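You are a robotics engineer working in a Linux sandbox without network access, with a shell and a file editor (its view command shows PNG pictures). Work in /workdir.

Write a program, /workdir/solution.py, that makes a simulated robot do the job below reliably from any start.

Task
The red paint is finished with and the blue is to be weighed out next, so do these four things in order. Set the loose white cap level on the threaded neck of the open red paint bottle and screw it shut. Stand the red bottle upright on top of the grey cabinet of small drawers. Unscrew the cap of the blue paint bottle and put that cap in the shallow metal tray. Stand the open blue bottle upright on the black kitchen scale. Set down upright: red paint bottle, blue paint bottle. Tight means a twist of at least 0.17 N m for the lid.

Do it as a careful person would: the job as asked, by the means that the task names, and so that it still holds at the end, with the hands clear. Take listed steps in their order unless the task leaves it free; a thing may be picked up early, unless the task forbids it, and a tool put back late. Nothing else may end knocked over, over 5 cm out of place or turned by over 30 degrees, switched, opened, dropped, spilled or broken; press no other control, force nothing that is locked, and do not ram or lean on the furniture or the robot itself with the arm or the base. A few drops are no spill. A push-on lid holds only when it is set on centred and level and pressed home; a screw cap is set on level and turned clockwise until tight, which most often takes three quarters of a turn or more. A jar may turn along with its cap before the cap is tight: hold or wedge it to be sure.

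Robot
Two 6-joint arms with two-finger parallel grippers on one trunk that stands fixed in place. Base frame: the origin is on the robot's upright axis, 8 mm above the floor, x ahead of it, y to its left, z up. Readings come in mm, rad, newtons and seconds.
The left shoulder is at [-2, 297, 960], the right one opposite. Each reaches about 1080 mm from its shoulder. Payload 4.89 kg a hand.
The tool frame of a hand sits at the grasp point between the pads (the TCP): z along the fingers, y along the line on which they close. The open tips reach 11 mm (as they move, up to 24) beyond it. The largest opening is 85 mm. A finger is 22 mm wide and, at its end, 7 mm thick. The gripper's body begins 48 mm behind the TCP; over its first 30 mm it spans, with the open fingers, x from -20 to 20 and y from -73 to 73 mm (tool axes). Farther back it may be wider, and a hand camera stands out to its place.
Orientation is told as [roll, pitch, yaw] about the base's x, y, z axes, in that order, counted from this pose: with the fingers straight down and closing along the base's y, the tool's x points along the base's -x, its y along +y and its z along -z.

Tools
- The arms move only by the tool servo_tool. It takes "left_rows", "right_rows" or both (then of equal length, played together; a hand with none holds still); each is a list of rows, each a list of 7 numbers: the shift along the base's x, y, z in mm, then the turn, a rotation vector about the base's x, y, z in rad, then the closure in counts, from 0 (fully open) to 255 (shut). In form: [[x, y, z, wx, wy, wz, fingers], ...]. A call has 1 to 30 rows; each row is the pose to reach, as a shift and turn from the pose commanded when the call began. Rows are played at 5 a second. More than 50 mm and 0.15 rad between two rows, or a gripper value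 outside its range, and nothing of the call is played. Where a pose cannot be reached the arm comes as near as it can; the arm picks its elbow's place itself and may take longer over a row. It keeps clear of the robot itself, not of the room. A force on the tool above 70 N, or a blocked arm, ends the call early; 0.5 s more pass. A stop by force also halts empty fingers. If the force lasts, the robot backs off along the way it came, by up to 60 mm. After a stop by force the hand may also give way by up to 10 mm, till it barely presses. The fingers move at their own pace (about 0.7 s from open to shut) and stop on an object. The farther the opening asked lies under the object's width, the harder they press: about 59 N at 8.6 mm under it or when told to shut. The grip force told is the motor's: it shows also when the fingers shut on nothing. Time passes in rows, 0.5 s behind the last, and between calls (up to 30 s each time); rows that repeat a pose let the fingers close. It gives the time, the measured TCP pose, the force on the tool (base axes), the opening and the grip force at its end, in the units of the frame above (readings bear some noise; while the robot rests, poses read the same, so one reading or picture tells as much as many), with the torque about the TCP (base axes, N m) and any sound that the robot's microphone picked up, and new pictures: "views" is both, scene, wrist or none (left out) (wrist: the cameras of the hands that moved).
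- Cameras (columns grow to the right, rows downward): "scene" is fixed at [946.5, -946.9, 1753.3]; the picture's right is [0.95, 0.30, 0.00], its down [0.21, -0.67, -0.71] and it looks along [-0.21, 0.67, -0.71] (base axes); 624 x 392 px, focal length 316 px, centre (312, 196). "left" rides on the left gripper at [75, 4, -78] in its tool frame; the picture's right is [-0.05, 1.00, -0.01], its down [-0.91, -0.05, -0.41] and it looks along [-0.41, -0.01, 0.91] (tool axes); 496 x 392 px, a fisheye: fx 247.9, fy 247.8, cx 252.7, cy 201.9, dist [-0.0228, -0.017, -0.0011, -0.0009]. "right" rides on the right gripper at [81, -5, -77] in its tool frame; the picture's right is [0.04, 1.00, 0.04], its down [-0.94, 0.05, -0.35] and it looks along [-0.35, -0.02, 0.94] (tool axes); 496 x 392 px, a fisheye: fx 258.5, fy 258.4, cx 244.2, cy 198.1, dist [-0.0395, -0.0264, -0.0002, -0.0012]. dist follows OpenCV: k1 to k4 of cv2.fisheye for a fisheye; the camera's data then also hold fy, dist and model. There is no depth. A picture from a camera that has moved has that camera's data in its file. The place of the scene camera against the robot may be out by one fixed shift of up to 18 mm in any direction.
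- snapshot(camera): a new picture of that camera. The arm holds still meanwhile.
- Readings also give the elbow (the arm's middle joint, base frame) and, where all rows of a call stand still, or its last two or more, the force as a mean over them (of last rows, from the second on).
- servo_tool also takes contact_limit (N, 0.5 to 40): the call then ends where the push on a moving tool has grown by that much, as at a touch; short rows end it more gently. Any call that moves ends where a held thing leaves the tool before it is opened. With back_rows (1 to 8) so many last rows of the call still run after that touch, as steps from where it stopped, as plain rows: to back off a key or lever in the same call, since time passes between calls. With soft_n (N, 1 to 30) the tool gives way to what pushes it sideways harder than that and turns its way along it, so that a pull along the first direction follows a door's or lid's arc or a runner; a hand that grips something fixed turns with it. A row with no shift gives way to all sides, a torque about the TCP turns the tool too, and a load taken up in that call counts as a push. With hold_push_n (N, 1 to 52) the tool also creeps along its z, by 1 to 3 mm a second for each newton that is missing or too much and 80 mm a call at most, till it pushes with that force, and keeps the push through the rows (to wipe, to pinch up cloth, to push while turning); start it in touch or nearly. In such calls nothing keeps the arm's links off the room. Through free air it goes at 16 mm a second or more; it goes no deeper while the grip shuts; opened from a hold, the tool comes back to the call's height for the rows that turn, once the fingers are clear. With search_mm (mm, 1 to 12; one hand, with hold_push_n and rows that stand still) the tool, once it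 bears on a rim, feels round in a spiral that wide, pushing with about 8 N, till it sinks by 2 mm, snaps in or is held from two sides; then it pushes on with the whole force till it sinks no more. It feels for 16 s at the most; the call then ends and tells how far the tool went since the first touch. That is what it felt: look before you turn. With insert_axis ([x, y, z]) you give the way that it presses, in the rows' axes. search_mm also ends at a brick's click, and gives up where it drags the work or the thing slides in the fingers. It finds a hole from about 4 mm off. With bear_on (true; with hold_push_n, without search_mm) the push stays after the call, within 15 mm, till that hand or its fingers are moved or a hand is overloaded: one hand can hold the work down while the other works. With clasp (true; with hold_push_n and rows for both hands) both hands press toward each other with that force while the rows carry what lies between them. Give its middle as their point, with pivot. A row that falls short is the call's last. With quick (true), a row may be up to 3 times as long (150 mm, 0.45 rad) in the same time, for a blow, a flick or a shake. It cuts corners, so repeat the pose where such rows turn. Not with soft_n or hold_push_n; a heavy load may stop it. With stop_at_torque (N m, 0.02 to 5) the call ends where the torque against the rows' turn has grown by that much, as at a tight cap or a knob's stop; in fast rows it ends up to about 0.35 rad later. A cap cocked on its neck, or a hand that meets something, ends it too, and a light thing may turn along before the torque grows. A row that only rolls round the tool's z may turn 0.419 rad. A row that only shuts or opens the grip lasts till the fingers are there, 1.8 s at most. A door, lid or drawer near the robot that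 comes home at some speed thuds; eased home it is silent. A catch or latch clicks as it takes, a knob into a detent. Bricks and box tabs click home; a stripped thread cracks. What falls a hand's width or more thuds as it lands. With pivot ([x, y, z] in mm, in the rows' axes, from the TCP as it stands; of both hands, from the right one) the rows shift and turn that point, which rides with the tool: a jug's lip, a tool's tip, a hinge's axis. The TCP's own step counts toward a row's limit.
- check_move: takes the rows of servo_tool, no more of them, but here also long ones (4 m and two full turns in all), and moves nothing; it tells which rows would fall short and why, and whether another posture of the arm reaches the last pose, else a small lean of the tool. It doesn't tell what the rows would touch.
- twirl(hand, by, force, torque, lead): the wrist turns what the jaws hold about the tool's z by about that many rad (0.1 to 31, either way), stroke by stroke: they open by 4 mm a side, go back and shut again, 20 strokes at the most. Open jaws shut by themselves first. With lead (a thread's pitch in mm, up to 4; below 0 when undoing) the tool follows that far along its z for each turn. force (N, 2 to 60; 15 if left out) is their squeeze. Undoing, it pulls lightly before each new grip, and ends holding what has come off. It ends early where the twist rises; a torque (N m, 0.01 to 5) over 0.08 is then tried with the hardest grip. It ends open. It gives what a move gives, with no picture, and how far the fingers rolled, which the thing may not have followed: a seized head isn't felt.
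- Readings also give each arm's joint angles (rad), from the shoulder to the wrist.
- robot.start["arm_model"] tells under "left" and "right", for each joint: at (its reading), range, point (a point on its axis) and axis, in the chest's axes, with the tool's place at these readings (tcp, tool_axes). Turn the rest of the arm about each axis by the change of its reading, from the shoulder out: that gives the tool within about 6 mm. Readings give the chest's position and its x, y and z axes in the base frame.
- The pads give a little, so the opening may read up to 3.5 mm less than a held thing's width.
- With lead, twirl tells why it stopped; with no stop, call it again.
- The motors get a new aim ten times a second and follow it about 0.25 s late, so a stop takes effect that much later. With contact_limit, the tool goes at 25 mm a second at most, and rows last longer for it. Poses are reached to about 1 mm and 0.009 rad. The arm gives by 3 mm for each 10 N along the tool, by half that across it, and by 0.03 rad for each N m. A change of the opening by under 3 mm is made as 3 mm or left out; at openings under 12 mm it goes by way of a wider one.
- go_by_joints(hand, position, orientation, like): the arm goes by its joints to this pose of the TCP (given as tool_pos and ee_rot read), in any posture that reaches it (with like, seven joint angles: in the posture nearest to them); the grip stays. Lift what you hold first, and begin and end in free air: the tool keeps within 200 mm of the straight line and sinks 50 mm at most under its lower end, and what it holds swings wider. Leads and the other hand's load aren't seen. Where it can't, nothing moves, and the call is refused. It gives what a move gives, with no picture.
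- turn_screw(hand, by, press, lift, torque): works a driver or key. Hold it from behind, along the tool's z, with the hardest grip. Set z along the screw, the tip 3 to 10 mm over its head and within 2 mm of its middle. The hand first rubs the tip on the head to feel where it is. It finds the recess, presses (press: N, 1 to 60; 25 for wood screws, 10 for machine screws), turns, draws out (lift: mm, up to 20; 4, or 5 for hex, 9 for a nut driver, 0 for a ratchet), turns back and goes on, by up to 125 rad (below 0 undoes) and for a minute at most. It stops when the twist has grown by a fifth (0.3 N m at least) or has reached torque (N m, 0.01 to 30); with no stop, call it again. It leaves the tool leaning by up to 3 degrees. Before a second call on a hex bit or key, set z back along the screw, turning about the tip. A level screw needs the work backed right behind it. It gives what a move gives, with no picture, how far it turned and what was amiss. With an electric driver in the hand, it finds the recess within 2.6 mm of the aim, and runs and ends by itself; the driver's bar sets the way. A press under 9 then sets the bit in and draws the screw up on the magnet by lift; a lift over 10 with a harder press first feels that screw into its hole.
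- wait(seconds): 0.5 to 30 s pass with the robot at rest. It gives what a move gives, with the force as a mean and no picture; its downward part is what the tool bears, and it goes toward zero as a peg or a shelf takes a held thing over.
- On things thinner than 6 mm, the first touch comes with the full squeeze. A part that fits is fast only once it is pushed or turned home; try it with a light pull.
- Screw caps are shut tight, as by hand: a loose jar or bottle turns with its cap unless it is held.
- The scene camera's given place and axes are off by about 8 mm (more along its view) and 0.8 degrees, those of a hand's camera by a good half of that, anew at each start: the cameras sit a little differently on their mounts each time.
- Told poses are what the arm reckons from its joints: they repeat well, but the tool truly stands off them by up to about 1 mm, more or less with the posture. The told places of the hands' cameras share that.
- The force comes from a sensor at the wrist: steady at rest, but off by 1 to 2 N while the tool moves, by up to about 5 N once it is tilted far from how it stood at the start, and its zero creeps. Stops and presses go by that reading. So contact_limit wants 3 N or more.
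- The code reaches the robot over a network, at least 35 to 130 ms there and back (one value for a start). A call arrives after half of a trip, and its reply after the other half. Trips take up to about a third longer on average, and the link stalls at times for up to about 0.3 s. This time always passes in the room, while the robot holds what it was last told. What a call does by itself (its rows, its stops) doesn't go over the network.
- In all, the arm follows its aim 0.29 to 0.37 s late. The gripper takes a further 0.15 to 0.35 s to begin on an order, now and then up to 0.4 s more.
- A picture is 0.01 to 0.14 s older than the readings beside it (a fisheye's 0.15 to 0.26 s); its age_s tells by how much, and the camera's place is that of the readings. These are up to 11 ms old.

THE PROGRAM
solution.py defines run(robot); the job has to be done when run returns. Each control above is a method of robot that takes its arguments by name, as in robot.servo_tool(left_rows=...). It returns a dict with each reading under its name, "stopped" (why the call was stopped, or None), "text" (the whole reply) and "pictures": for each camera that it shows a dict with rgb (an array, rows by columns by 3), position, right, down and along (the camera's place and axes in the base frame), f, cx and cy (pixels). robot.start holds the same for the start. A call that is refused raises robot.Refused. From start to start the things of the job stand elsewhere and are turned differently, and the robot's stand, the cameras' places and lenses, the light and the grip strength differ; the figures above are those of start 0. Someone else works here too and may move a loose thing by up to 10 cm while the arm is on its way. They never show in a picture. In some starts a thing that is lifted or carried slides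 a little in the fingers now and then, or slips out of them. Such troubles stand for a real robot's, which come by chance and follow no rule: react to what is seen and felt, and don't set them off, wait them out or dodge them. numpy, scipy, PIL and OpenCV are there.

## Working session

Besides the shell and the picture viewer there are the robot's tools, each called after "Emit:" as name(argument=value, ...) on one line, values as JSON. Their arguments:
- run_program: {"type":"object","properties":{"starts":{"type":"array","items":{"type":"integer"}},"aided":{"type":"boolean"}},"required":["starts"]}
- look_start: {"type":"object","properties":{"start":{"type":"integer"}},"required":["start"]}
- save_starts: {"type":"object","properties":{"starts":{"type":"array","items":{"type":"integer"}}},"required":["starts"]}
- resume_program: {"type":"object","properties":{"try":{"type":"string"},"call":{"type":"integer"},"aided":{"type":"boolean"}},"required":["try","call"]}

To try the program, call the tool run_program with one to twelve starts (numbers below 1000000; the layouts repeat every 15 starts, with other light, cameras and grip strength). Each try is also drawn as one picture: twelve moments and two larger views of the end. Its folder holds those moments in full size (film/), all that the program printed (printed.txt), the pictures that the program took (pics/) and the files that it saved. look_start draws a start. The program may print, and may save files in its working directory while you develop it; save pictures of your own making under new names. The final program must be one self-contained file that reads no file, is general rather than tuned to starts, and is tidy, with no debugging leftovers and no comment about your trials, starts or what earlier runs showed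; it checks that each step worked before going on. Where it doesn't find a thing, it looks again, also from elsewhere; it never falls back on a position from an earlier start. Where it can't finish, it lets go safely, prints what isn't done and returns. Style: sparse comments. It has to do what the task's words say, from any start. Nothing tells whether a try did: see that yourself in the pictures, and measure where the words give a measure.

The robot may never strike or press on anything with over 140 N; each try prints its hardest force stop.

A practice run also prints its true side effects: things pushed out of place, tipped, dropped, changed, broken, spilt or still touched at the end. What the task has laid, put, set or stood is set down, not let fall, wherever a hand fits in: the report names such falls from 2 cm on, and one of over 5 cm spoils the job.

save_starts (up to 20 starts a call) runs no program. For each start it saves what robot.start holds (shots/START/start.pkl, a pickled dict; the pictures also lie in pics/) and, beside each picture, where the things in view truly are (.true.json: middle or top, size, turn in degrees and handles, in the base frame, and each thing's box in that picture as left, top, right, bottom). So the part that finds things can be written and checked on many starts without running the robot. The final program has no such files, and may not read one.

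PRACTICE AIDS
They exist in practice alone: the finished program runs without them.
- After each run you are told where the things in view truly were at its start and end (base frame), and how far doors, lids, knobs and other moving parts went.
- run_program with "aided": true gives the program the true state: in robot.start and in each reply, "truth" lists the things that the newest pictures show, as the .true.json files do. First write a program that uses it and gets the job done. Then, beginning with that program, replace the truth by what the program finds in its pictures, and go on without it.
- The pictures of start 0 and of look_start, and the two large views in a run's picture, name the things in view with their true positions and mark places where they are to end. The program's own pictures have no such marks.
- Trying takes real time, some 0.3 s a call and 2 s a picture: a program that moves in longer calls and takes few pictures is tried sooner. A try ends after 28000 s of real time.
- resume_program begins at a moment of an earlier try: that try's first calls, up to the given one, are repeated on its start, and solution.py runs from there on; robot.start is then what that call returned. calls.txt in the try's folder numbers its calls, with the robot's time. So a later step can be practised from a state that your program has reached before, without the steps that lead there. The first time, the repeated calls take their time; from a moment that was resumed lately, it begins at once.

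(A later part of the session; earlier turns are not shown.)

```bash
cd /workdir && wc -l src/*.py dev/*.py && cat build.sh
```

```text
   122 src/10_head.py
   299 src/20_arm.py
    88 src/30_view.py
   143 src/40_find.py
   182 src/45_round.py
   197 src/50_bench.py
   151 src/55_carry.py
   283 src/60_job.py
    47 dev/base.py
    53 dev/cam.py
    63 dev/collect.py
    56 dev/data.py
    24 dev/dbg.py
    21 dev/dbg2.py
    21 dev/dbg3.py
    34 dev/e1.py
    35 dev/e2.py
    32 dev/e3.py
    26 dev/e4.py
    23 dev/e5.py
     4 dev/ed.py
    10 dev/fake.py
    81 dev/hook.py
    73 dev/kin.py
     9 dev/mont.py
     5 dev/show.py
   111 dev/sim.py
     0 dev/sim_patch.py
    22 dev/t_bot.py
    10 dev/t_cab.py
    12 dev/t_cab2.py
    29 dev/t_cal.py
    39 dev/t_cap.py
    23 dev/t_col.py
     9 dev/t_fall.py
    30 dev/t_prof.py
    15 dev/t_rect.py
    20 dev/t_rest.py
    25 dev/t_round.py
    26 dev/t_tray.py
  2453 total
#!/bin/bash
cd /workdir
python3 - "$@" <<'PY'
import glob, sys
parts = [open(f).read().strip("\n") for f in sorted(glob.glob("src/*.py")) + sys.argv[1:]]
open("solution.py", "w").write("\n\n\n".join(parts) + "\n")
PY
python3 -m py_compile solution.py && wc -l solution.py
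```

```bash
cd /workdir && cat src/10_head.py src/20_arm.py
```

```text
"""Cap the red paint and stand it on the cabinet; uncap the blue paint and stand it on the scale.

One hand fetches, carries and turns; the other holds each bottle on the counter meanwhile.
A pose is [x, y, z, heading, lean, roll]: the fingers lean from straight down toward the
heading, and at roll 0 the hand's camera trails behind them. Units are mm, rad, N and N m.
"""
from dataclasses import dataclass, field, replace
from itertools import product

import cv2
import numpy as np
from scipy.optimize import least_squares, minimize
from scipy.sparse import coo_matrix, csgraph
from scipy.spatial.transform import Rotation

UP = np.array([0.0, 0.0, 1.0])
DOWN = np.diag([-1.0, 1.0, -1.0])
FULL_OPENING, FINGERTIP = 85.3, 23.5
NO_LOAD = np.zeros((0, 4))
NOBODY = (np.zeros((0, 3)), np.zeros(0))
HEADINGS = np.arange(-12, 12) * np.pi / 12


class Trouble(Exception):
    """A step did not work out."""


def norm(v):
    return np.linalg.norm(v, axis=-1)


def wrap(angle):
    return angle - 2 * np.pi * np.round(angle / (2 * np.pi))


def level(angle):
    """Horizontal unit vectors."""
    return np.stack([np.cos(angle), np.sin(angle), np.zeros_like(angle)], -1)


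def bearing(vector):
    return np.arctan2(vector[..., 1], vector[..., 0])


def grid(*axes):
    return np.array(list(product(*axes)), float)


def joined(options):
    return [np.concatenate(part) for part in zip(*options)]


def tool_axes(pose):
    return Rotation.from_euler("ZYZ", np.asarray(pose)[..., 3:] * [1, -1, 1]).as_matrix() @ DOWN


def shifted(pose, shift):
    moved = np.array(pose, float)
    moved[..., :3] += shift
    return moved


def backed(pose, distance):
    return shifted(pose, -distance * tool_axes(pose)[..., 2])


def change(start, end):
    """The shortest change from one pose to another."""
    difference = end - start
    difference[..., 3:] = wrap(difference[..., 3:])
    return difference


def span(difference):
    """The size of a change of pose, as a length."""
    heading, lean, roll = np.moveaxis(difference[..., 3:], -1, 0)
    return np.maximum(norm(difference[..., :3]), 280 * np.hypot(np.abs(heading) + np.abs(roll), lean))


def poses_at(point, angles):
    return np.hstack([np.broadcast_to(point, (len(angles), 3)), angles])


def tightness(room, wanted=20):
    """The cost of having only this much room."""
    return np.where(room > 0, 3 * np.maximum(0, 1 - room / wanted) ** 2, 1000)


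def tip_reach(opening):
    return 24.0 - 13.0 * (opening / FULL_OPENING) ** 3


@dataclass
class Solid:
    """An upright box or cylinder, given by the middle of its foot; a hollow one is only its wall."""
    foot: np.ndarray
    height: float
    half: tuple = (0.0, 0.0)
    yaw: float = 0.0
    radius: float = 0.0
    margin: float = 8.0
    hollow: bool = False

    @property
    def axes(self):
        return np.array([level(self.yaw), level(self.yaw + np.pi / 2), UP])

    def at(self, local):
        return self.foot + np.asarray(local) @ self.axes

    def local(self, points):
        return (points - self.foot) @ self.axes.T

    def outside(self, points):
        """Signed distance from the outline as seen from above."""
        d = np.abs(self.local(points)[..., :2]) - self.half
        return norm(np.maximum(d, 0)) + np.minimum(d.max(-1), 0) - self.radius

    def distance(self, points):
        side = np.abs(self.outside(points)) if self.hollow else self.outside(points)
        rise = np.abs(points[..., 2] - self.foot[2] - self.height / 2) - self.height / 2
        return np.hypot(np.maximum(side, 0), np.maximum(rise, 0)) + np.minimum(np.maximum(side, rise), 0)
class Arm:
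    """Kinematics, clearance and motion of one arm."""

    def __init__(self, rig, name):
        self.rig, self.name = rig, name
        start = rig.reply
        model = start["arm_model"][name]
        chest = np.array(start["chest position"])
        points, axes = np.array(model["point"]) + chest, np.array(model["axis"])
        self.base, self.sign = points[0], axes[0][2]
        self.limits = np.delete(model["range"], 2, 0)
        self.offsets = (points[[1, 3, 5]] - self.base) @ axes[1]
        self.upper = norm(np.cross(points[3] - points[1], axes[1]))
        self.fore = norm(np.cross(points[4] - points[3], axes[1]))
        wrist = points[5] + axes[5] * ((points[6] - points[5]) @ axes[5])
        self.link, self.hand = norm(wrist - points[5]), norm(model["tcp"] + chest - wrist)
        self.aim, self.aim_axes = self.position, self.axes
        self.camera = (start["pictures"][name]["position"] - self.aim) @ self.axes
        self.gaze = start["pictures"][name]["along"] @ self.axes
        self.pose = np.r_[self.aim, np.arctan2(-self.axes[1, 0], -self.axes[0, 0]), 0, 0]
        self.flipped = False
        self.opening = FULL_OPENING
        self.load = NO_LOAD

    def reading(self, what):
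        return np.array(self.rig.reply[f"{self.name}_{what}"], float)

    @property
    def position(self):
        return self.reading("tool_pos")

    @property
    def axes(self):
        return Rotation.from_euler("xyz", self.reading("ee_rot")).as_matrix() @ DOWN

    @property
    def width(self):
        return float(self.reading("grip_width"))

    @property
    def empty(self):
        return self.width < self.opening + 1.2

    @property
    def joints(self):
        return np.delete(self.reading("joint angles"), 2)

    def solve(self, poses, flipped=None):
        """Joint angles for these poses, and how far each pose stays from the arm's limits."""
        axes = tool_axes(poses)
        wrist = poses[:, :3] - axes[:, :, 2] * self.hand - self.base
        out = np.sqrt(np.maximum(norm(wrist[:, :2]) ** 2 - self.offsets[2] ** 2, 1))
        swing = bearing(wrist) - np.arctan2(self.offsets[2], out)
        m = Rotation.from_rotvec(-swing[:, None] * UP).as_matrix() @ axes @ DOWN
        pitch = np.arctan2(m[:, 0, 2], m[:, 2, 2])
        sway = -np.arcsin(np.clip(m[:, 1, 2], -1, 1))
        spin = np.arctan2(m[:, 1, 0], m[:, 1, 1])
        if self.flipped if flipped is None else flipped:
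            pitch, sway, spin = pitch + np.pi, np.pi - sway, spin + np.pi
        r, h = out - self.link * np.cos(pitch), wrist[:, 2] + self.link * np.sin(pitch)
        bend = (r * r + h * h - self.upper ** 2 - self.fore ** 2) / (2 * self.upper * self.fore)
        elbow = np.arccos(np.clip(bend, -1, 1))
        lift = np.arctan2(r, h) - np.arctan2(self.fore * np.sin(elbow), self.upper + self.fore * np.cos(elbow))
        middle = self.limits[3].mean()
        q = np.stack([wrap(self.sign * swing), lift, elbow, wrap(lift + elbow - pitch - middle) + middle,
                      wrap(np.pi / 2 - self.sign * sway), wrap(-self.sign * spin)], -1)
        spare = np.minimum(q - self.limits[:, 0], self.limits[:, 1] - q) - [0.1, 0.1, 0.12, 0.1, 0.1, 0.04]
        return q, np.min([spare.min(-1), np.abs(np.cos(sway)) - 0.3, (out - 130) / 200], axis=0)

    def hand_spheres(self, opening):
        tip, y = tip_reach(opening), opening / 2
        finger = [(x, y + dy, tip - dz, r) for x in (-6, 6)
                  for dy, dz, r in ((5, 6, 6), (7, 14, 7), (8, 25, 8), (12, 38, 10))]
        finger += [(0, y + 20, tip - 46, 14), (0, 50, -66, 23), (0, 17, -70, 22)]
        body = [(0, 0, -112, 39), (0, 0, -150, 41), (0, 0, -195, 41), (-41, 0, -79, 17), (-41, 0, -94, 17),
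                (*(self.camera - 11 * self.gaze), 23), (50, 0, -105, 16)]
        return np.vstack([finger, np.multiply(finger, [1, -1, 1, 1]), body])

    def link_spheres(self, q):
        """Spheres round the links, from the base out, and the tool's place and axes."""
        swing = self.sign * q[:, 0]
        out, side = level(swing), level(swing + np.pi / 2)

        def along(angle):
            return out * np.sin(angle)[:, None] + UP * np.cos(angle)[:, None]

        upper, fore = self.upper * along(q[:, 1]), self.fore * along(q[:, 1] + q[:, 2])
        pitch = q[:, 1] + q[:, 2] - q[:, 3]
        link = self.link * along(pitch + np.pi / 2)
        turn = np.stack([pitch, self.sign * (np.pi / 2 - q[:, 4]), -self.sign * q[:, 5]], -1)
        axes = (Rotation.from_rotvec(swing[:, None] * UP) * Rotation.from_euler("YXZ", turn)).as_matrix() @ DOWN
        shoulder, elbow, end = (self.base + side * offset for offset in self.offsets)
        elbow, end = elbow + upper, end + upper + fore
        spheres = [(self.base + 0 * out, 68), (self.base + 0 * out - 90 * UP, 70)]
        spheres += [(shoulder + upper * k, r) for k, r in ((0, 70), (.2, 50), (.4, 48), (.6, 48), (.8, 50), (1, 70))]
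        spheres += [(elbow + fore * k, r) for k, r in ((0, 68), (.2, 45), (.35, 42), (.5, 42), (.65, 42), (.8, 42), (1, 52))]
        spheres += [((elbow + fore + end) / 2, 44), (end, 54), (end + link / 2, 44), (end + link, 54)]
        centres = np.stack([centre for centre, _ in spheres], 1)
        return centres, np.array([r for _, r in spheres], float), end + link + axes[:, :, 2] * self.hand, axes

    def spheres(self, q, opening, load):
        centres, radii, tcp, axes = self.link_spheres(q)
        hand = np.vstack([self.hand_spheres(opening), load])
        return np.concatenate([centres, tcp[:, None] + hand[:, :3] @ axes.transpose(0, 2, 1)], 1), np.r_[radii, hand[:, 3]]

    def body(self):
        centres, radii = self.spheres(self.joints[None], self.width, NO_LOAD)
        return centres[0], radii

    def joint_clearance(self, q, ignore=(), opening=None, load=None, others=None, leeway=0):
        centres, radii = self.spheres(q, max(self.opening, self.width) if opening is None else opening,
                                      self.load if load is None else load)
        gap = np.full(len(q), np.inf)
        for name, solid in self.rig.solids.items():
            if name not in ignore and name != self.rig.carried:
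                gap = np.minimum(gap, (solid.distance(centres[:, 3:]) - radii[3:]).min(1) - max(0, solid.margin - leeway))
        for hand, links, margin in ((18, np.s_[:7], 10), (19, np.s_[13:15], 32)):
            own = norm(centres[:, hand:, None] - centres[:, None, links]) - radii[hand:, None] - radii[links]
            gap = np.minimum(gap, own.min((1, 2)) - margin)
        for centre, radius in zip(*(others or self.rig.partner(self).body())):
            gap = np.minimum(gap, (norm(centres - centre) - radii).min(1) - radius - 3)
        return gap

    def clearance(self, poses, flipped=None, **conditions):
        """Room to spare at each pose; far below zero where it is out of reach."""
        q, spare = self.solve(poses, flipped)
        gap = np.where(spare > 0, 6 + 120 * spare, -1000)
        if (spare > 0).any():
            gap[spare > 0] = np.minimum(gap[spare > 0], self.joint_clearance(q[spare > 0], **conditions))
        return gap

    def effort(self, poses):
        return np.abs(self.solve(poses)[0] - self.joints) @ [1, 1, 1, 0.6, 0.6, 0.7]

    def waypoints(self, ends, count):
        """Free poses above, behind and round about the two ends of a way."""
        random = self.rig.random
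        cloud = ends[0] + random.uniform(-0.3, 1.3, (count, 1)).clip(0, 1) * change(*ends)
        scatter = [150, 150, 0, 2, 0 if self.load.size else 0.4, 0]
        cloud += random.normal(0, scatter, (count, 6)) * random.uniform(0, 1, (count, 1))
        cloud[:, 2] += random.exponential(90, count)
        heights = np.r_[ends[:, 2].max() + np.array([0, 30, 70, 140]), ends[:, 2].min() + np.array([30, 70, 140])]
        exits = [shifted(end, (z - end[2]) * UP) for end in ends for z in heights if z > end[2] + 1]
        nodes = np.vstack([*exits, backed(ends, 40), backed(ends, 100), cloud])
        return nodes[self.clearance(nodes) > 0]

    def leg_costs(self, starts, changes, ends):
        """Straight legs cost their length, and more where they are cramped or take a load high or off the counter."""
        counts = (span(changes) // 14).astype(int) + 2
        firsts, leg = np.cumsum(counts) - counts, np.repeat(np.arange(len(counts)), counts)
        poses = starts[leg] + changes[leg] * ((np.arange(len(leg)) - firsts[leg]) / (counts - 1)[leg])[:, None]
        q, spare = self.solve(poses)
        jumps = np.r_[False, (np.abs(np.diff(q, axis=0)).max(1) > 0.45) & (np.diff(leg) == 0)]
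        blocked = np.maximum.reduceat(jumps | (spare < min(0, spare[0] - 0.01)), firsts)
        gap, open_ = np.zeros(len(poses)), ~blocked[leg]
        end_gaps = self.joint_clearance(self.solve(ends)[0])
        if open_.any():
            gap[open_] = self.joint_clearance(q[open_])
        away = span(change(ends[:, None], poses[None]))
        blocked |= np.maximum.reduceat(gap < np.minimum(0, max(end_gaps[0], -30) - 2 + away[0] / 28), firsts)
        rate = 1 + 0.4 * np.maximum(0, np.minimum(25, (end_gaps[:, None] + 0.3 * away).min(0)) - gap)
        if self.load.size:
            counter = self.rig.solids["counter"]
            rate += counter.distance(poses[:, :3]) / 70 + np.clip(counter.outside(poses[:, :3]) / 25 + 3, 0, 4)
        return np.where(blocked, np.inf, np.add.reduceat(rate, firsts) / counts * (span(changes) + 30))

    def route(self, goal):
        """The cheapest clear way to the goal through a cloud of waypoints, or None."""
        ends = np.array([self.pose, goal])
        for count in (0, 100, 400):
            nodes = np.vstack([ends, self.waypoints(ends, count)]) if count else ends
            nearest = np.argsort(span(change(nodes[:, None], nodes[None])), 1)[:, 1:7]
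            pairs = np.unique(np.sort([(i, j) for i, row in enumerate(nearest) for j in (0, 1, *row) if j != i]), axis=0)
            changes = change(nodes[pairs[:, 0]], nodes[pairs[:, 1]])
            costs = self.leg_costs(nodes[pairs[:, 0]], changes, ends)
            graph = coo_matrix((costs, pairs.T), (len(nodes),) * 2)
            totals, onward = csgraph.dijkstra(graph, directed=False, indices=1, return_predecessors=True)
            if totals[0] < (np.inf if count else 1.3 * span(changes[0]) + 80):
                stops, node = [self.pose], 0
                while node != 1:
                    stops.append(stops[-1] + change(nodes[node], nodes[onward[node]]))
                    node = onward[node]
                return stops[1:]
        return None

    def play(self, poses, **options):
        """Send one call's worth of poses and keep track of the commanded pose."""
        poses = np.array(poses)
        axes = tool_axes(poses)
        turns = Rotation.from_matrix(axes @ self.aim_axes.T).as_rotvec()
        closure = np.full((len(poses), 1), np.clip(255 * (1 - self.opening / FULL_OPENING), 0, 255))
        rows = np.hstack([poses[:, :3] - self.aim, turns, closure])
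        stopped = self.rig.call("servo_tool", **{self.name + "_rows": rows.tolist()}, **options)["stopped"]
        self.pose, self.aim, self.aim_axes = poses[-1], poses[-1, :3], axes[-1]
        if stopped or "hold_push_n" in options or norm(self.position - self.aim) > 4:
            misses = norm(poses[:, :3] - self.position) + 100 * norm((axes - self.axes).reshape(-1, 9))
            self.pose = poses[misses.argmin()]
            self.resync()
        if self.load.size and self.empty:
            raise Trouble("the load has slipped out of the fingers")
        return stopped

    def resync(self):
        self.aim, self.aim_axes = self.position, self.axes
        error = Rotation.from_matrix(tool_axes(self.pose).T @ self.axes).as_rotvec()
        self.pose = np.r_[self.aim, self.pose[3:]]
        if abs(error[2]) > 0.02:
            self.pose[5 if self.pose[4] else 3] -= error[2]

    def follow(self, stops, step=32, **options):
        """Go through the stops with an eased start and end; returns why it was cut short, if it was."""
        fine = np.vstack([self.pose] + [np.linspace(a, b, int(4 * span(b - a) / step) + 2)[1:]
                                        for a, b in zip([self.pose] + stops, stops)])
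        last = len(fine) - 1
        marks = [min(1, last)]
        while marks[-1] < last:
            marks.append(marks[-1] + min(4, len(marks) + 1, (last - marks[-1] + 1) // 2))
        for part in np.array_split(fine[marks], -(-len(marks) // 26)):
            stopped = self.play(part, **options)
            if stopped or norm(self.position - part[-1, :3]) > 4:
                return stopped
        return None

    def line(self, goal, step=20, **options):
        stopped = self.follow([self.pose + change(self.pose, goal)], step, **options)
        if stopped or norm(self.position - goal[:3]) > 6:
            raise Trouble(f"the {self.name} hand was stopped: {stopped}")

    def travel(self, goals, costs=(0,)):
        """Go to the cheapest of these poses that can be reached by a clear way; returns which it was."""
        goals = np.atleast_2d(goals)
        for i in np.argsort(costs)[:8]:
            if self.pose[4] == 0:
                self.pose = np.r_[self.pose[:3], self.pose[3] + self.pose[5] - goals[i, 5], 0, goals[i, 5]]
            stops = self.route(goals[i]) if costs[i] < 100 else None
            if stops:
                stopped = self.follow(stops)
                if stopped:
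                    raise Trouble(f"the {self.name} hand was stopped: {stopped}")
                if norm(self.position - goals[i, :3]) < 4:
                    return i
        raise Trouble(f"the {self.name} hand has no clear way")

    def feel(self, shift, force=4):
        """Creep along the shift; True if something was touched."""
        count = int(np.clip(norm(shift) / 1.5, 2, 30))
        stopped = self.play(np.linspace(self.pose, shifted(self.pose, shift), count + 1)[1:], contact_limit=force)
        if stopped and "force on the tool changed" not in stopped:
            raise Trouble(f"the {self.name} hand was stopped: {stopped}")
        return bool(stopped)

    def reach_in(self, pose, distance):
        self.line(backed(pose, distance))
        if self.feel(pose[:3] - self.pose[:3], 5) and norm(pose[:3] - self.position) > 4:
            self.line(backed(self.pose, distance))
            raise Trouble(f"something is in the way of the {self.name} hand")

    def grip(self, opening):
        if opening != self.opening:
            self.opening = opening
            self.play([self.pose])
        return self.width

    def flip_to(self, pose):
        """Swing the wrist over into its other posture."""
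        q = self.solve(pose[None], flipped=True)[0][0]
        angles = Rotation.from_matrix(tool_axes(pose) @ DOWN).as_euler("xyz")
        self.rig.call("go_by_joints", hand=self.name, position=pose[:3].tolist(), orientation=angles.tolist(),
                      like=np.insert(q, 2, 0).tolist())
        if np.abs(self.joints - q).max() > 0.1:
            raise Trouble(f"the {self.name} wrist did not swing over")
        self.flipped, self.pose, self.aim, self.aim_axes = True, pose, pose[:3], tool_axes(pose)


class Rig:
    """The robot, its last readings, and the solids that its arms must keep clear of."""

    def __init__(self, robot):
        self.robot, self.reply = robot, robot.start
        self.carried = None
        self.random = np.random.default_rng(0)
        self.arms = {name: Arm(self, name) for name in ("left", "right")}
        self.solids = {"shelf": Solid(np.array([40.0, 0, 750]), 50, (140, 550), margin=10),
                       "mast": Solid(np.array([-60.0, 0, 800]), 900, radius=30, margin=10)}

    def partner(self, arm):
        return next(other for other in self.arms.values() if other is not arm)

    def bodies(self):
        centres, radii = zip(*(arm.body() for arm in self.arms.values()))
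        return np.vstack(centres), np.concatenate(radii)

    def call(self, tool, **arguments):
        try:
            reply = getattr(self.robot, tool)(**arguments)
        except self.robot.Refused as refusal:
            raise Trouble(f"{tool} was refused: {refusal}") from None
        self.reply = {**self.reply, **reply}
        return reply
```

```bash
cd /workdir && cat src/30_view.py src/40_find.py src/45_round.py
```

```text
class View:
    """One picture with its camera. The mount is a correction to the camera's told place."""

    def __init__(self, picture, bodies, mount):
        self.rgb = np.asarray(picture["rgb"], np.float32)
        self.shade = np.log(self.rgb + 15)
        self.told = np.array([picture[key] for key in ("position", "right", "down", "along")], float)
        self.focal = np.array([picture["f"], picture.get("fy", picture["f"])])
        self.centre = np.array([picture["cx"], picture["cy"]])
        self.lens = np.r_[picture["dist"][::-1], 1] if picture.get("model") == "fisheye" else None
        self.mount = mount
        self.depth = self.free_depth(bodies)
        self.edge_maps = {}
        self.chroma = None

    @property
    def position(self):
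        return self.told[0] + self.mount[:3] @ self.told[1:]

    @property
    def axes(self):
        return Rotation.from_rotvec(self.mount[3:]).as_matrix() @ self.told[1:]

    def project(self, points):
        v = (points - self.position) @ self.axes.T
        if self.lens is None:
            return self.centre + self.focal * v[..., :2] / np.maximum(v[..., 2:], 1e-3)
        r = np.hypot(v[..., :1], v[..., 1:2]) + 1e-9
        angle = np.arctan2(r, v[..., 2:])
        return self.centre + self.focal * v[..., :2] / r * angle * np.polyval(self.lens, np.minimum(angle, 1.3) ** 2)

    def rays(self, pixels):
        m = (pixels - self.centre) / self.focal
        r = norm(m)[..., None] + 1e-9
        angle = np.arctan(r)
        for _ in range(0 if self.lens is None else 8):
            angle = r / np.polyval(self.lens, np.minimum(angle, 1.3) ** 2)
        return np.concatenate([m / r * np.sin(angle), np.cos(angle)], -1) @ self.axes

    def free_depth(self, bodies):
        """How far each pixel sees before the robot, or the rim of the lens, is in the way."""
        rows, columns = self.rgb.shape[:2]
        pixels = np.stack(np.meshgrid(np.arange(0, columns, 4), np.arange(0, rows, 4)), -1) + 1.5
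        rays, depth = self.rays(pixels), np.full(pixels.shape[:2], 1e4, np.float32)
        for centre, radius in zip(*bodies):
            offset = centre - self.position
            if norm(offset) > radius + 25:
                ahead = rays @ offset
                hit = (ahead > 0) & (offset @ offset - ahead ** 2 < (radius + 2) ** 2)
                depth[hit] = np.minimum(depth[hit], ahead[hit])
        if self.lens is not None:
            depth[norm(pixels - self.centre) > 0.485 * columns] = 0
        return cv2.resize(depth, (columns, rows), interpolation=cv2.INTER_NEAREST)

    def read(self, image, points):
        """The image's values at these points; NaN where they are out of sight."""
        pixels = self.project(points).reshape(-1, 2).astype(np.float32)
        count = len(pixels)
        pixels = np.resize(pixels, (-(-count // 1000), 1000, 2))
        values = cv2.remap(image, pixels, None, cv2.INTER_LINEAR, borderMode=cv2.BORDER_REPLICATE)
        values = values.reshape(-1, *image.shape[2:])[:count].reshape(points.shape[:-1] + image.shape[2:])
        depth = cv2.remap(self.depth, pixels, None, cv2.INTER_NEAREST).ravel()[:count]
        values[depth.reshape(points.shape[:-1]) < norm(points - self.position)] = np.nan
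        return values

    def balance(self, points):
        """Work out each pixel's saturation and hue, taking these points for grey."""
        grey = self.read(self.rgb, points)
        grey = grey[np.isfinite(grey[:, 0])]
        rgb = cv2.GaussianBlur(self.rgb, None, 0.6) / (np.median(grey, 0) + 1 if len(grey) > 10 else [145, 130, 120])
        self.chroma = np.float32(rgb @ level(np.arange(3) * 2 * np.pi / 3)[:, :2] / (rgb.max(-1, keepdims=True) + 0.05))

    def edges(self, blur):
        """Edge strength and doubled direction, so that the two sides of a line add up."""
        if blur not in self.edge_maps:
            shade = cv2.GaussianBlur(self.shade, None, 0.8)
            slope = cv2.Sobel(shade, -1, 1, 0) + 1j * cv2.Sobel(shade, -1, 0, 1)
            size = (np.abs(slope) ** 2).mean(-1)
            doubled = (slope ** 2).mean(-1) / (np.sqrt(size + 0.01) * (np.sqrt(size) + 0.4))
            self.edge_maps[blur] = cv2.GaussianBlur(np.float32(np.dstack([doubled.real, doubled.imag])), None, blur)
        return self.edge_maps[blur]

    def edge_match(self, dashes, blur):
        """How well the picture's edges run along these short lines, from -1 to 1."""
        ends = self.project(dashes)
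        way = (ends[..., 1, :] - ends[..., 0, :]) @ [1, 1j] + 1e-9
        edge = self.read(self.edges(blur), dashes[..., 0, :]) @ [1, 1j]
        return -np.real(edge * np.conj(way) / way)
COUNTER, COUNTER_HEIGHT = (498, 210), 800
CABINET, CABINET_HEIGHT = (197, 80), 300
SCALE, SCALE_HEIGHT = (85, 110), 18
TRAY, TRAY_HEIGHT = (58, 41), 22


def placed(points, places):
    """A model's points, stood at each [x, y, z, yaw]."""
    turns = Rotation.from_rotvec(places[:, 3:4] * UP).inv().as_matrix()
    return (places[:, None, :3] + points.reshape(-1, 3) @ turns).reshape(len(places), *points.shape)


def dashed(lines, step):
    dashes = []
    for a, b in np.array(lines, float):
        count = int(np.ceil(norm(b - a) / step))
        dashes += [(p, p + (b - a) / norm(b - a)) for p in a + (np.arange(count)[:, None] + 0.5) / count * (b - a)]
    return np.array(dashes)


def seen_mean(values):
    """The mean over the views that see something; 0 where none does."""
    values = np.array(values)
    return np.nansum(values, 0) / np.maximum(np.isfinite(values).sum(0), 1)


def scored(score, places):
    return np.concatenate([score(part) for part in np.array_split(places, len(places) // 2000 + 1)])


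def climb(score, place, steps, rounds=4):
    """The best place near this one and its score, by ever finer lattices."""
    offsets = grid(*[np.arange(-2, 3) * step if step else [0] for step in steps])
    for _ in range(rounds):
        scores = score(place + offsets)
        place, offsets = place + offsets[scores.argmax()], offsets / 2
    return place, scores.max()


def peaks(places, scores, count, apart):
    best = []
    for _ in range(count):
        best.append(places[scores.argmax()])
        scores = np.where(norm(places[:, :2] - best[-1][:2]) < apart, -np.inf, scores)
    return best


def cabinet_score(views, step, blur):
    (w, d), h = CABINET, CABINET_HEIGHT
    lines = [[(u, -d, 0), (u, -d, h)] for u in np.linspace(-w, w, 5)]
    lines += [[(-w, -d, z), (w, -d, z)] for z in np.linspace(0, h, 5)] + [[(-w, d, h), (w, d, h)]]
    for u in (-w, w):
        lines += [[(u, -d, z), (u, d, z)] for z in (0, h)] + [[(u, d, 0), (u, d, h)]]
    model = dashed(lines, step)
    faces = np.array([(0, -1, 0), (0, 0, 1), (-1, 0, 0), (1, 0, 0)])
    levels = np.array([d, h, w, w])
    on_face = np.abs(model[:, 0] @ faces.T - levels) < 0.1

    def score(places):
        dashes, total = placed(model, places), 0
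        normals = placed(faces, places) - places[:, None, :3]
        for view in views:
            facing = np.einsum("cfi,ci->cf", normals, view.position - places[:, :3]) > levels + 40
            total += (np.nan_to_num(view.edge_match(dashes, blur)) * (facing @ on_face.T)).mean(-1)
        return total / len(views)
    return score


def find_cabinet(views, places):
    """The best of these places for the cabinet, refined, and its score."""
    rough, fine = cabinet_score(views, 100, 3), cabinet_score(views, 25, 1.2)
    guesses = [climb(rough, place, (8, 8, 0, 0.04), 2)[0] for place in peaks(places, scored(rough, places), 15, 40)]
    return max((climb(fine, place, (5, 5, 5, 0.015), 3) for place in guesses), key=lambda fit: fit[1])


def outline_score(views, lines, blur):
    """Scores places by how well every one of the lines shows there."""
    model = np.array([dashed([line], norm(np.subtract(*line)) / 7.5) for line in lines])

    def score(places):
        dashes = placed(model, places)
        seen = seen_mean([view.edge_match(dashes, blur) for view in views]).mean(-1)
        return np.sqrt(np.maximum(seen, 0)).mean(-1) ** 2
    return score


def find_counter(views, cabinet):
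    """The middle of the counter's top; the cabinet stands at its back."""
    w, d = COUNTER
    lines = [[(u, -d, 0), (u, 0, 0)] for u in (-w, w)]
    lines += [[(0, v, 0), (u, v, 0)] for u in (-w, w) for v in (-d, 21 - d)]
    middles = cabinet.at(grid(np.arange(-320, 321, 5), np.arange(-150, -60, 5), [0]))
    places = np.c_[middles, np.full(len(middles), cabinet.yaw)]
    guess = places[scored(outline_score(views, lines, 2), places).argmax()]
    return climb(outline_score(views, lines, 1), guess, (3, 3, 0, 0.005), 2)[0]


def rectangle(half, height):
    """The straight parts of an outline with rounded corners."""
    w, d = half
    return ([[(u, 8 - d, height), (u, d - 8, height)] for u in (-w, w)]
            + [[(8 - w, v, height), (w - 8, v, height)] for v in (-d, d)])


def find_rectangle(views, feet, half, height):
    """The best place for a flat thing, and its score."""
    lines = rectangle(half, height)
    yaws = np.arange(0, np.pi, 0.2)
    places = np.c_[np.repeat(feet, len(yaws), 0), np.tile(yaws, len(feet))]
    rough, fine = outline_score(views, lines, 3), outline_score(views, lines, 1.2)
    guesses = peaks(places, scored(rough, places), 6, 15)
    return max((climb(fine, place, (4, 4, 0, 0.06), 3) for place in guesses), key=lambda fit: fit[1])


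def find_scale(views, feet):
    """The scale, turned so that its display is at -y, or None."""
    place, score = find_rectangle(views, feet, SCALE, SCALE_HEIGHT)
    scale = Solid(place[:3], SCALE_HEIGHT, SCALE, place[3])
    patch = grid(np.arange(-24, 25, 6), [-6, 0, 6], [SCALE_HEIGHT])
    near, far = (seen_mean([view.read(view.shade, scale.at(patch + [0, v, 0])).mean() for view in views]) for v in (-86, 86))
    return replace(scale, yaw=scale.yaw + np.pi * (far > near)) if score > 0.3 and abs(near - far) > 0.25 else None


def find_tray(views, feet):
    place, score = find_rectangle(views, feet, TRAY, TRAY_HEIGHT)
    return Solid(place[:3], TRAY_HEIGHT, TRAY, place[3], margin=3, hollow=True) if score > 0.25 else None


def stands_still(view, solid):
    """How well the outline of a flat thing shows where it was last seen."""
    score = outline_score([view], rectangle(solid.half, solid.height), 1.5)
    return climb(score, np.r_[solid.foot, solid.yaw], (2.5, 2.5, 0, 0.02), 2)[1]


def clutter(views, spots):
    """How many edges show round each of these spots."""
    disc = grid(np.arange(-16, 17, 2), np.arange(-16, 17, 2), [5])
    total = []
    for view in views:
        shade = cv2.GaussianBlur(view.shade.mean(-1), None, 1.0)
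        slope = np.hypot(cv2.Sobel(shade, -1, 1, 0), cv2.Sobel(shade, -1, 0, 1))
        total.append(view.read(slope, spots[:, None] + disc[norm(disc[:, :2]) < 17]))
    return seen_mean(total).mean(-1)
# Bodies of revolution: (from height, radius, to height, radius, shade); a shade of 0 is background.
BOTTLE = [(0, 16.5, 6.5, 17.3, 1), (6.5, 17.3, 30, 17.3, 0), (30, 17.3, 53, 17.3, 0), (53, 17.3, 71, 17.3, 1),
          (71, 17.3, 82, 8.7, 1), (82, 8.7, 98, 8.7, 1)]
CAPPED_BOTTLE = BOTTLE[:-1] + [(83, 12, 102, 12, 0)]
CAP = [(0, 12, 16, 12, 1), (16, 12, 16, 12, 2)]
CAP_HEIGHT = 16


@dataclass
class Round(Solid):
    """A bottle or a cap; up is where its own top points."""
    up: np.ndarray = field(default_factory=UP.copy)
    quality: float = 0.0
    colour: complex = 0
    capped: bool = False

    @classmethod
    def posed(cls, shape, base, up, **traits):
        length, radius = shape[-1][2], np.ceil(max(part[1] for part in shape))
        if up[2]:
            return cls(base, length, radius=radius, up=up, **traits)
        middle = base + length / 2 * up
        return cls(middle - radius * UP, 2 * radius, (max(length / 2 - radius, 2), 0), bearing(up), radius, up=up, **traits)

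    @property
    def hue(self):
        return np.degrees(np.angle(self.colour))


def rings(shape, foot, axis):
    across = np.linalg.svd(axis[None])[2][1:]
    circle = level(np.arange(32) * np.pi / 16)[:, :2] @ across
    return np.array([np.vstack([foot + low * axis + a * circle, foot + high * axis + b * circle])
                     for low, a, high, b, _ in shape])


def likeness(view, image, shape, foot, axis, border):
    """A function that tells how much of the image round this place a body at a nearby place explains."""
    outline = view.project(rings(shape, foot, axis)).reshape(-1, 2)
    pad = max(4, border * view.focal[0] / norm(foot + shape[-1][2] / 2 * axis - view.position))
    low = np.maximum(outline.min(0) - pad, 0).astype(int)
    high = np.minimum(outline.max(0) + pad, image.shape[1::-1]).astype(int)
    if (high - low).min() < 6:
        return lambda *place: 0.0
    window = np.s_[low[1]:high[1], low[0]:high[0]]
    near = np.zeros(image[window].shape[:2], np.uint8)
    hull = cv2.convexHull(np.int32(outline - low))
    cv2.polylines(cv2.fillConvexPoly(near, hull, 1), [hull], True, 1, int(2 * pad))
    used = (near > 0) & (view.depth[window] > norm(foot - view.position))
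    if used.sum() < max(30, 0.3 * near.sum()):
        return lambda *place: 0.0
    y, x = np.divide(np.nonzero(used), np.array(used.shape)[:, None])
    ground = np.linalg.qr(np.stack([np.ones_like(x), x, y], -1))[0]
    values = cv2.GaussianBlur(image[window], None, 0.7)[used].reshape(len(x), -1)
    values = values - ground @ (ground.T @ values)
    zoom = int(np.clip(400 / (high - low).max(), 2, 6))

    def explained(foot, axis):
        canvas = np.zeros(np.multiply(used.shape, zoom), np.uint8)
        corners = np.int32(((view.project(rings(shape, foot, axis)) - low + 0.5) * zoom - 0.5) * 16)
        eye = (view.position - foot) @ axis
        for i in np.argsort([-abs(eye - (part[0] + part[2]) / 2) for part in shape]):
            cv2.fillConvexPoly(canvas, cv2.convexHull(corners[i]), shape[i][4], shift=4)
        layers = [cv2.resize(np.float32(canvas == shade + 1), used.shape[::-1], interpolation=cv2.INTER_AREA)
                  for shade in range(max(part[4] for part in shape))]
        layers = np.stack([cv2.GaussianBlur(layer, None, 1.0)[used] for layer in layers], -1)
        layers = layers - ground @ (ground.T @ layers)
        return ((layers @ np.linalg.lstsq(layers, values, rcond=None)[0]) ** 2).sum() / ((values ** 2).sum() + 1e-9)
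    return explained


def fit_round(pictures, shape, place, spreads, border=8):
    """Fit the parameters of place(), which gives a body's foot and axis, to (view, image) pairs."""
    def misfit(parameters):
        return -np.mean([judge(*place(parameters)) for judge in judges])

    spreads = np.array(spreads, float)
    judges = [likeness(view, image, shape, *place(0 * spreads), border + spreads[0]) for view, image in pictures]
    best = min(grid(*[np.linspace(-1, 1, 5 if len(spreads) < 3 else 3)] * len(spreads)) * spreads, key=misfit)
    for scale in (0.4, 0.1):
        judges = [likeness(view, image, shape, *place(best), border) for view, image in pictures]
        simplex = best + np.vstack([0 * spreads, np.diag(spreads * scale)])
        fit = minimize(misfit, best, method="Nelder-Mead",
                       options=dict(initial_simplex=simplex, xatol=0.05, fatol=1e-3, maxfev=60 * len(spreads)))
        best = fit.x
    return (*place(best), -fit.fun)


def shows(view, points, solids):
    """True if the view sees all the points, past the robot and the solids."""
    points = np.atleast_2d(points)
    way = view.position - points
    sight = points + np.arange(10, 420, 10)[:, None, None] * way / np.maximum(norm(way), 420)[:, None]
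    return np.isfinite(view.read(view.shade, points)).all() and all(solid.distance(sight).min() > 0 for solid in solids)


def paint_map(view, colour):
    own = view.chroma @ [1, 1j] / colour
    return np.float32(np.clip(own.real - 1.5 * np.abs(own.imag), 0.25, 0.8))


def stood(foot):
    return lambda shift: (foot + [*shift, 0], UP)


def laid(point, height, yaw):
    """Places for a lying body whose axis passes the point at this height above its base."""
    def place(shift):
        up = level(yaw + shift[2] / 25)
        return point + [*shift[:2], 0] - height * up, up
    return place


def fit_lying(pictures, shape, point, height, border=8):
    def rough(place):
        return sum(likeness(view, image, shape, *place(np.zeros(3)), border)(*place(np.zeros(3))) for view, image in pictures)

    return fit_round(pictures, shape, max((laid(point, height, yaw) for yaw in HEADINGS[::2]), key=rough), (5, 5, 5), border)


def find_bottles(views, feet, solids, fallen):
    """The paint bottles on these feet, the clearest first; lying ones too if one has fallen."""
    core = grid([-5, 5], [-5, 5], [-7, 0, 7])
    ring = 32 * level(np.arange(8) * np.pi / 4)

    def colour(view, points):
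        return view.read(view.chroma, points[..., None, :] + core).mean(-2) @ [1, 1j]

    def contrast(view, points):
        inner = colour(view, points)
        outer = seen_mean(view.read(view.chroma, points + ring[:, None])) @ [1, 1j]
        return np.abs(inner) - np.maximum(0, np.real(outer * np.exp(-1j * np.angle(inner))))

    fits = []
    for lying in range(1 + fallen):
        points = feet + (18 if lying else 62) * UP
        for point in peaks(points, seen_mean([contrast(view, points) for view in views]), 10, 30):
            clear = [view for view in views if shows(view, point + core, solids)]
            clear = sorted(clear, key=lambda view: norm(view.position - point))[:2]
            colours = [colour(view, point) for view in clear]
            if not clear or min(np.abs(colours)) < 0.12:
                continue
            pictures = [(view, paint_map(view, own)) for view, own in zip(clear, colours)]
            for shape in (BOTTLE, CAPPED_BOTTLE):
                base, up, quality = (fit_lying(pictures, shape, point, 64) if lying
                                     else fit_round(pictures, shape, stood(point - 62 * UP), (8, 8)))
                bottle = Round.posed(shape, base, up, quality=quality, colour=np.mean(colours), capped=shape is CAPPED_BOTTLE)
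                fits.append((bottle, base + 62 * up, clear[0].position))
    bottles = []
    for bottle, paint, eye in sorted(fits, key=lambda fit: -fit[0].quality):
        sight = (paint - eye) / norm(paint - eye)
        if bottle.quality > 0.67 and all(norm(np.cross(other - paint, sight)) > 20 for _, other in bottles):
            bottles.append((bottle, paint))
    return [bottle for bottle, _ in bottles]


def find_cap(views, feet, solids, fallen):
    """The loose cap, or None."""
    angles = np.arange(12) * np.pi / 6
    rim = 12 * level(angles) + CAP_HEIGHT * UP
    model = np.stack([rim, rim + level(angles + np.pi / 2)], 1)

    def score(feet):
        return seen_mean([view.edge_match(feet[:, None, None] + model, 1.2).mean(-1) for view in views])

    caps = []
    for foot in peaks(feet, scored(score, feet), 8, 15):
        clear = [view for view in views if shows(view, foot + rim, solids)]
        if not clear:
            continue
        view = min(clear, key=lambda view: norm(view.position - foot))
        fits = [fit_round([(view, view.shade)], CAP, stood(foot), (8, 8), 5)]
        if fallen:
            fits.append(fit_lying([(view, view.shade)], CAP, foot + 12 * UP, 8, 5))
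        base, up, quality = max(fits, key=lambda fit: fit[2])
        cap = Round.posed(CAP, base, up, margin=3)
        inner, outer = (view.read(view.shade, cap.foot + rim * [k, k, 1]).mean(-1) for k in (0.6, 1.35))
        contrast = np.median(np.nan_to_num(inner - outer))
        cap.quality = quality - 0.27 * min(contrast, 1)
        if contrast > 0 and cap.quality > 0.6:
            caps.append(cap)
    return max(caps, key=lambda cap: cap.quality, default=None)
```

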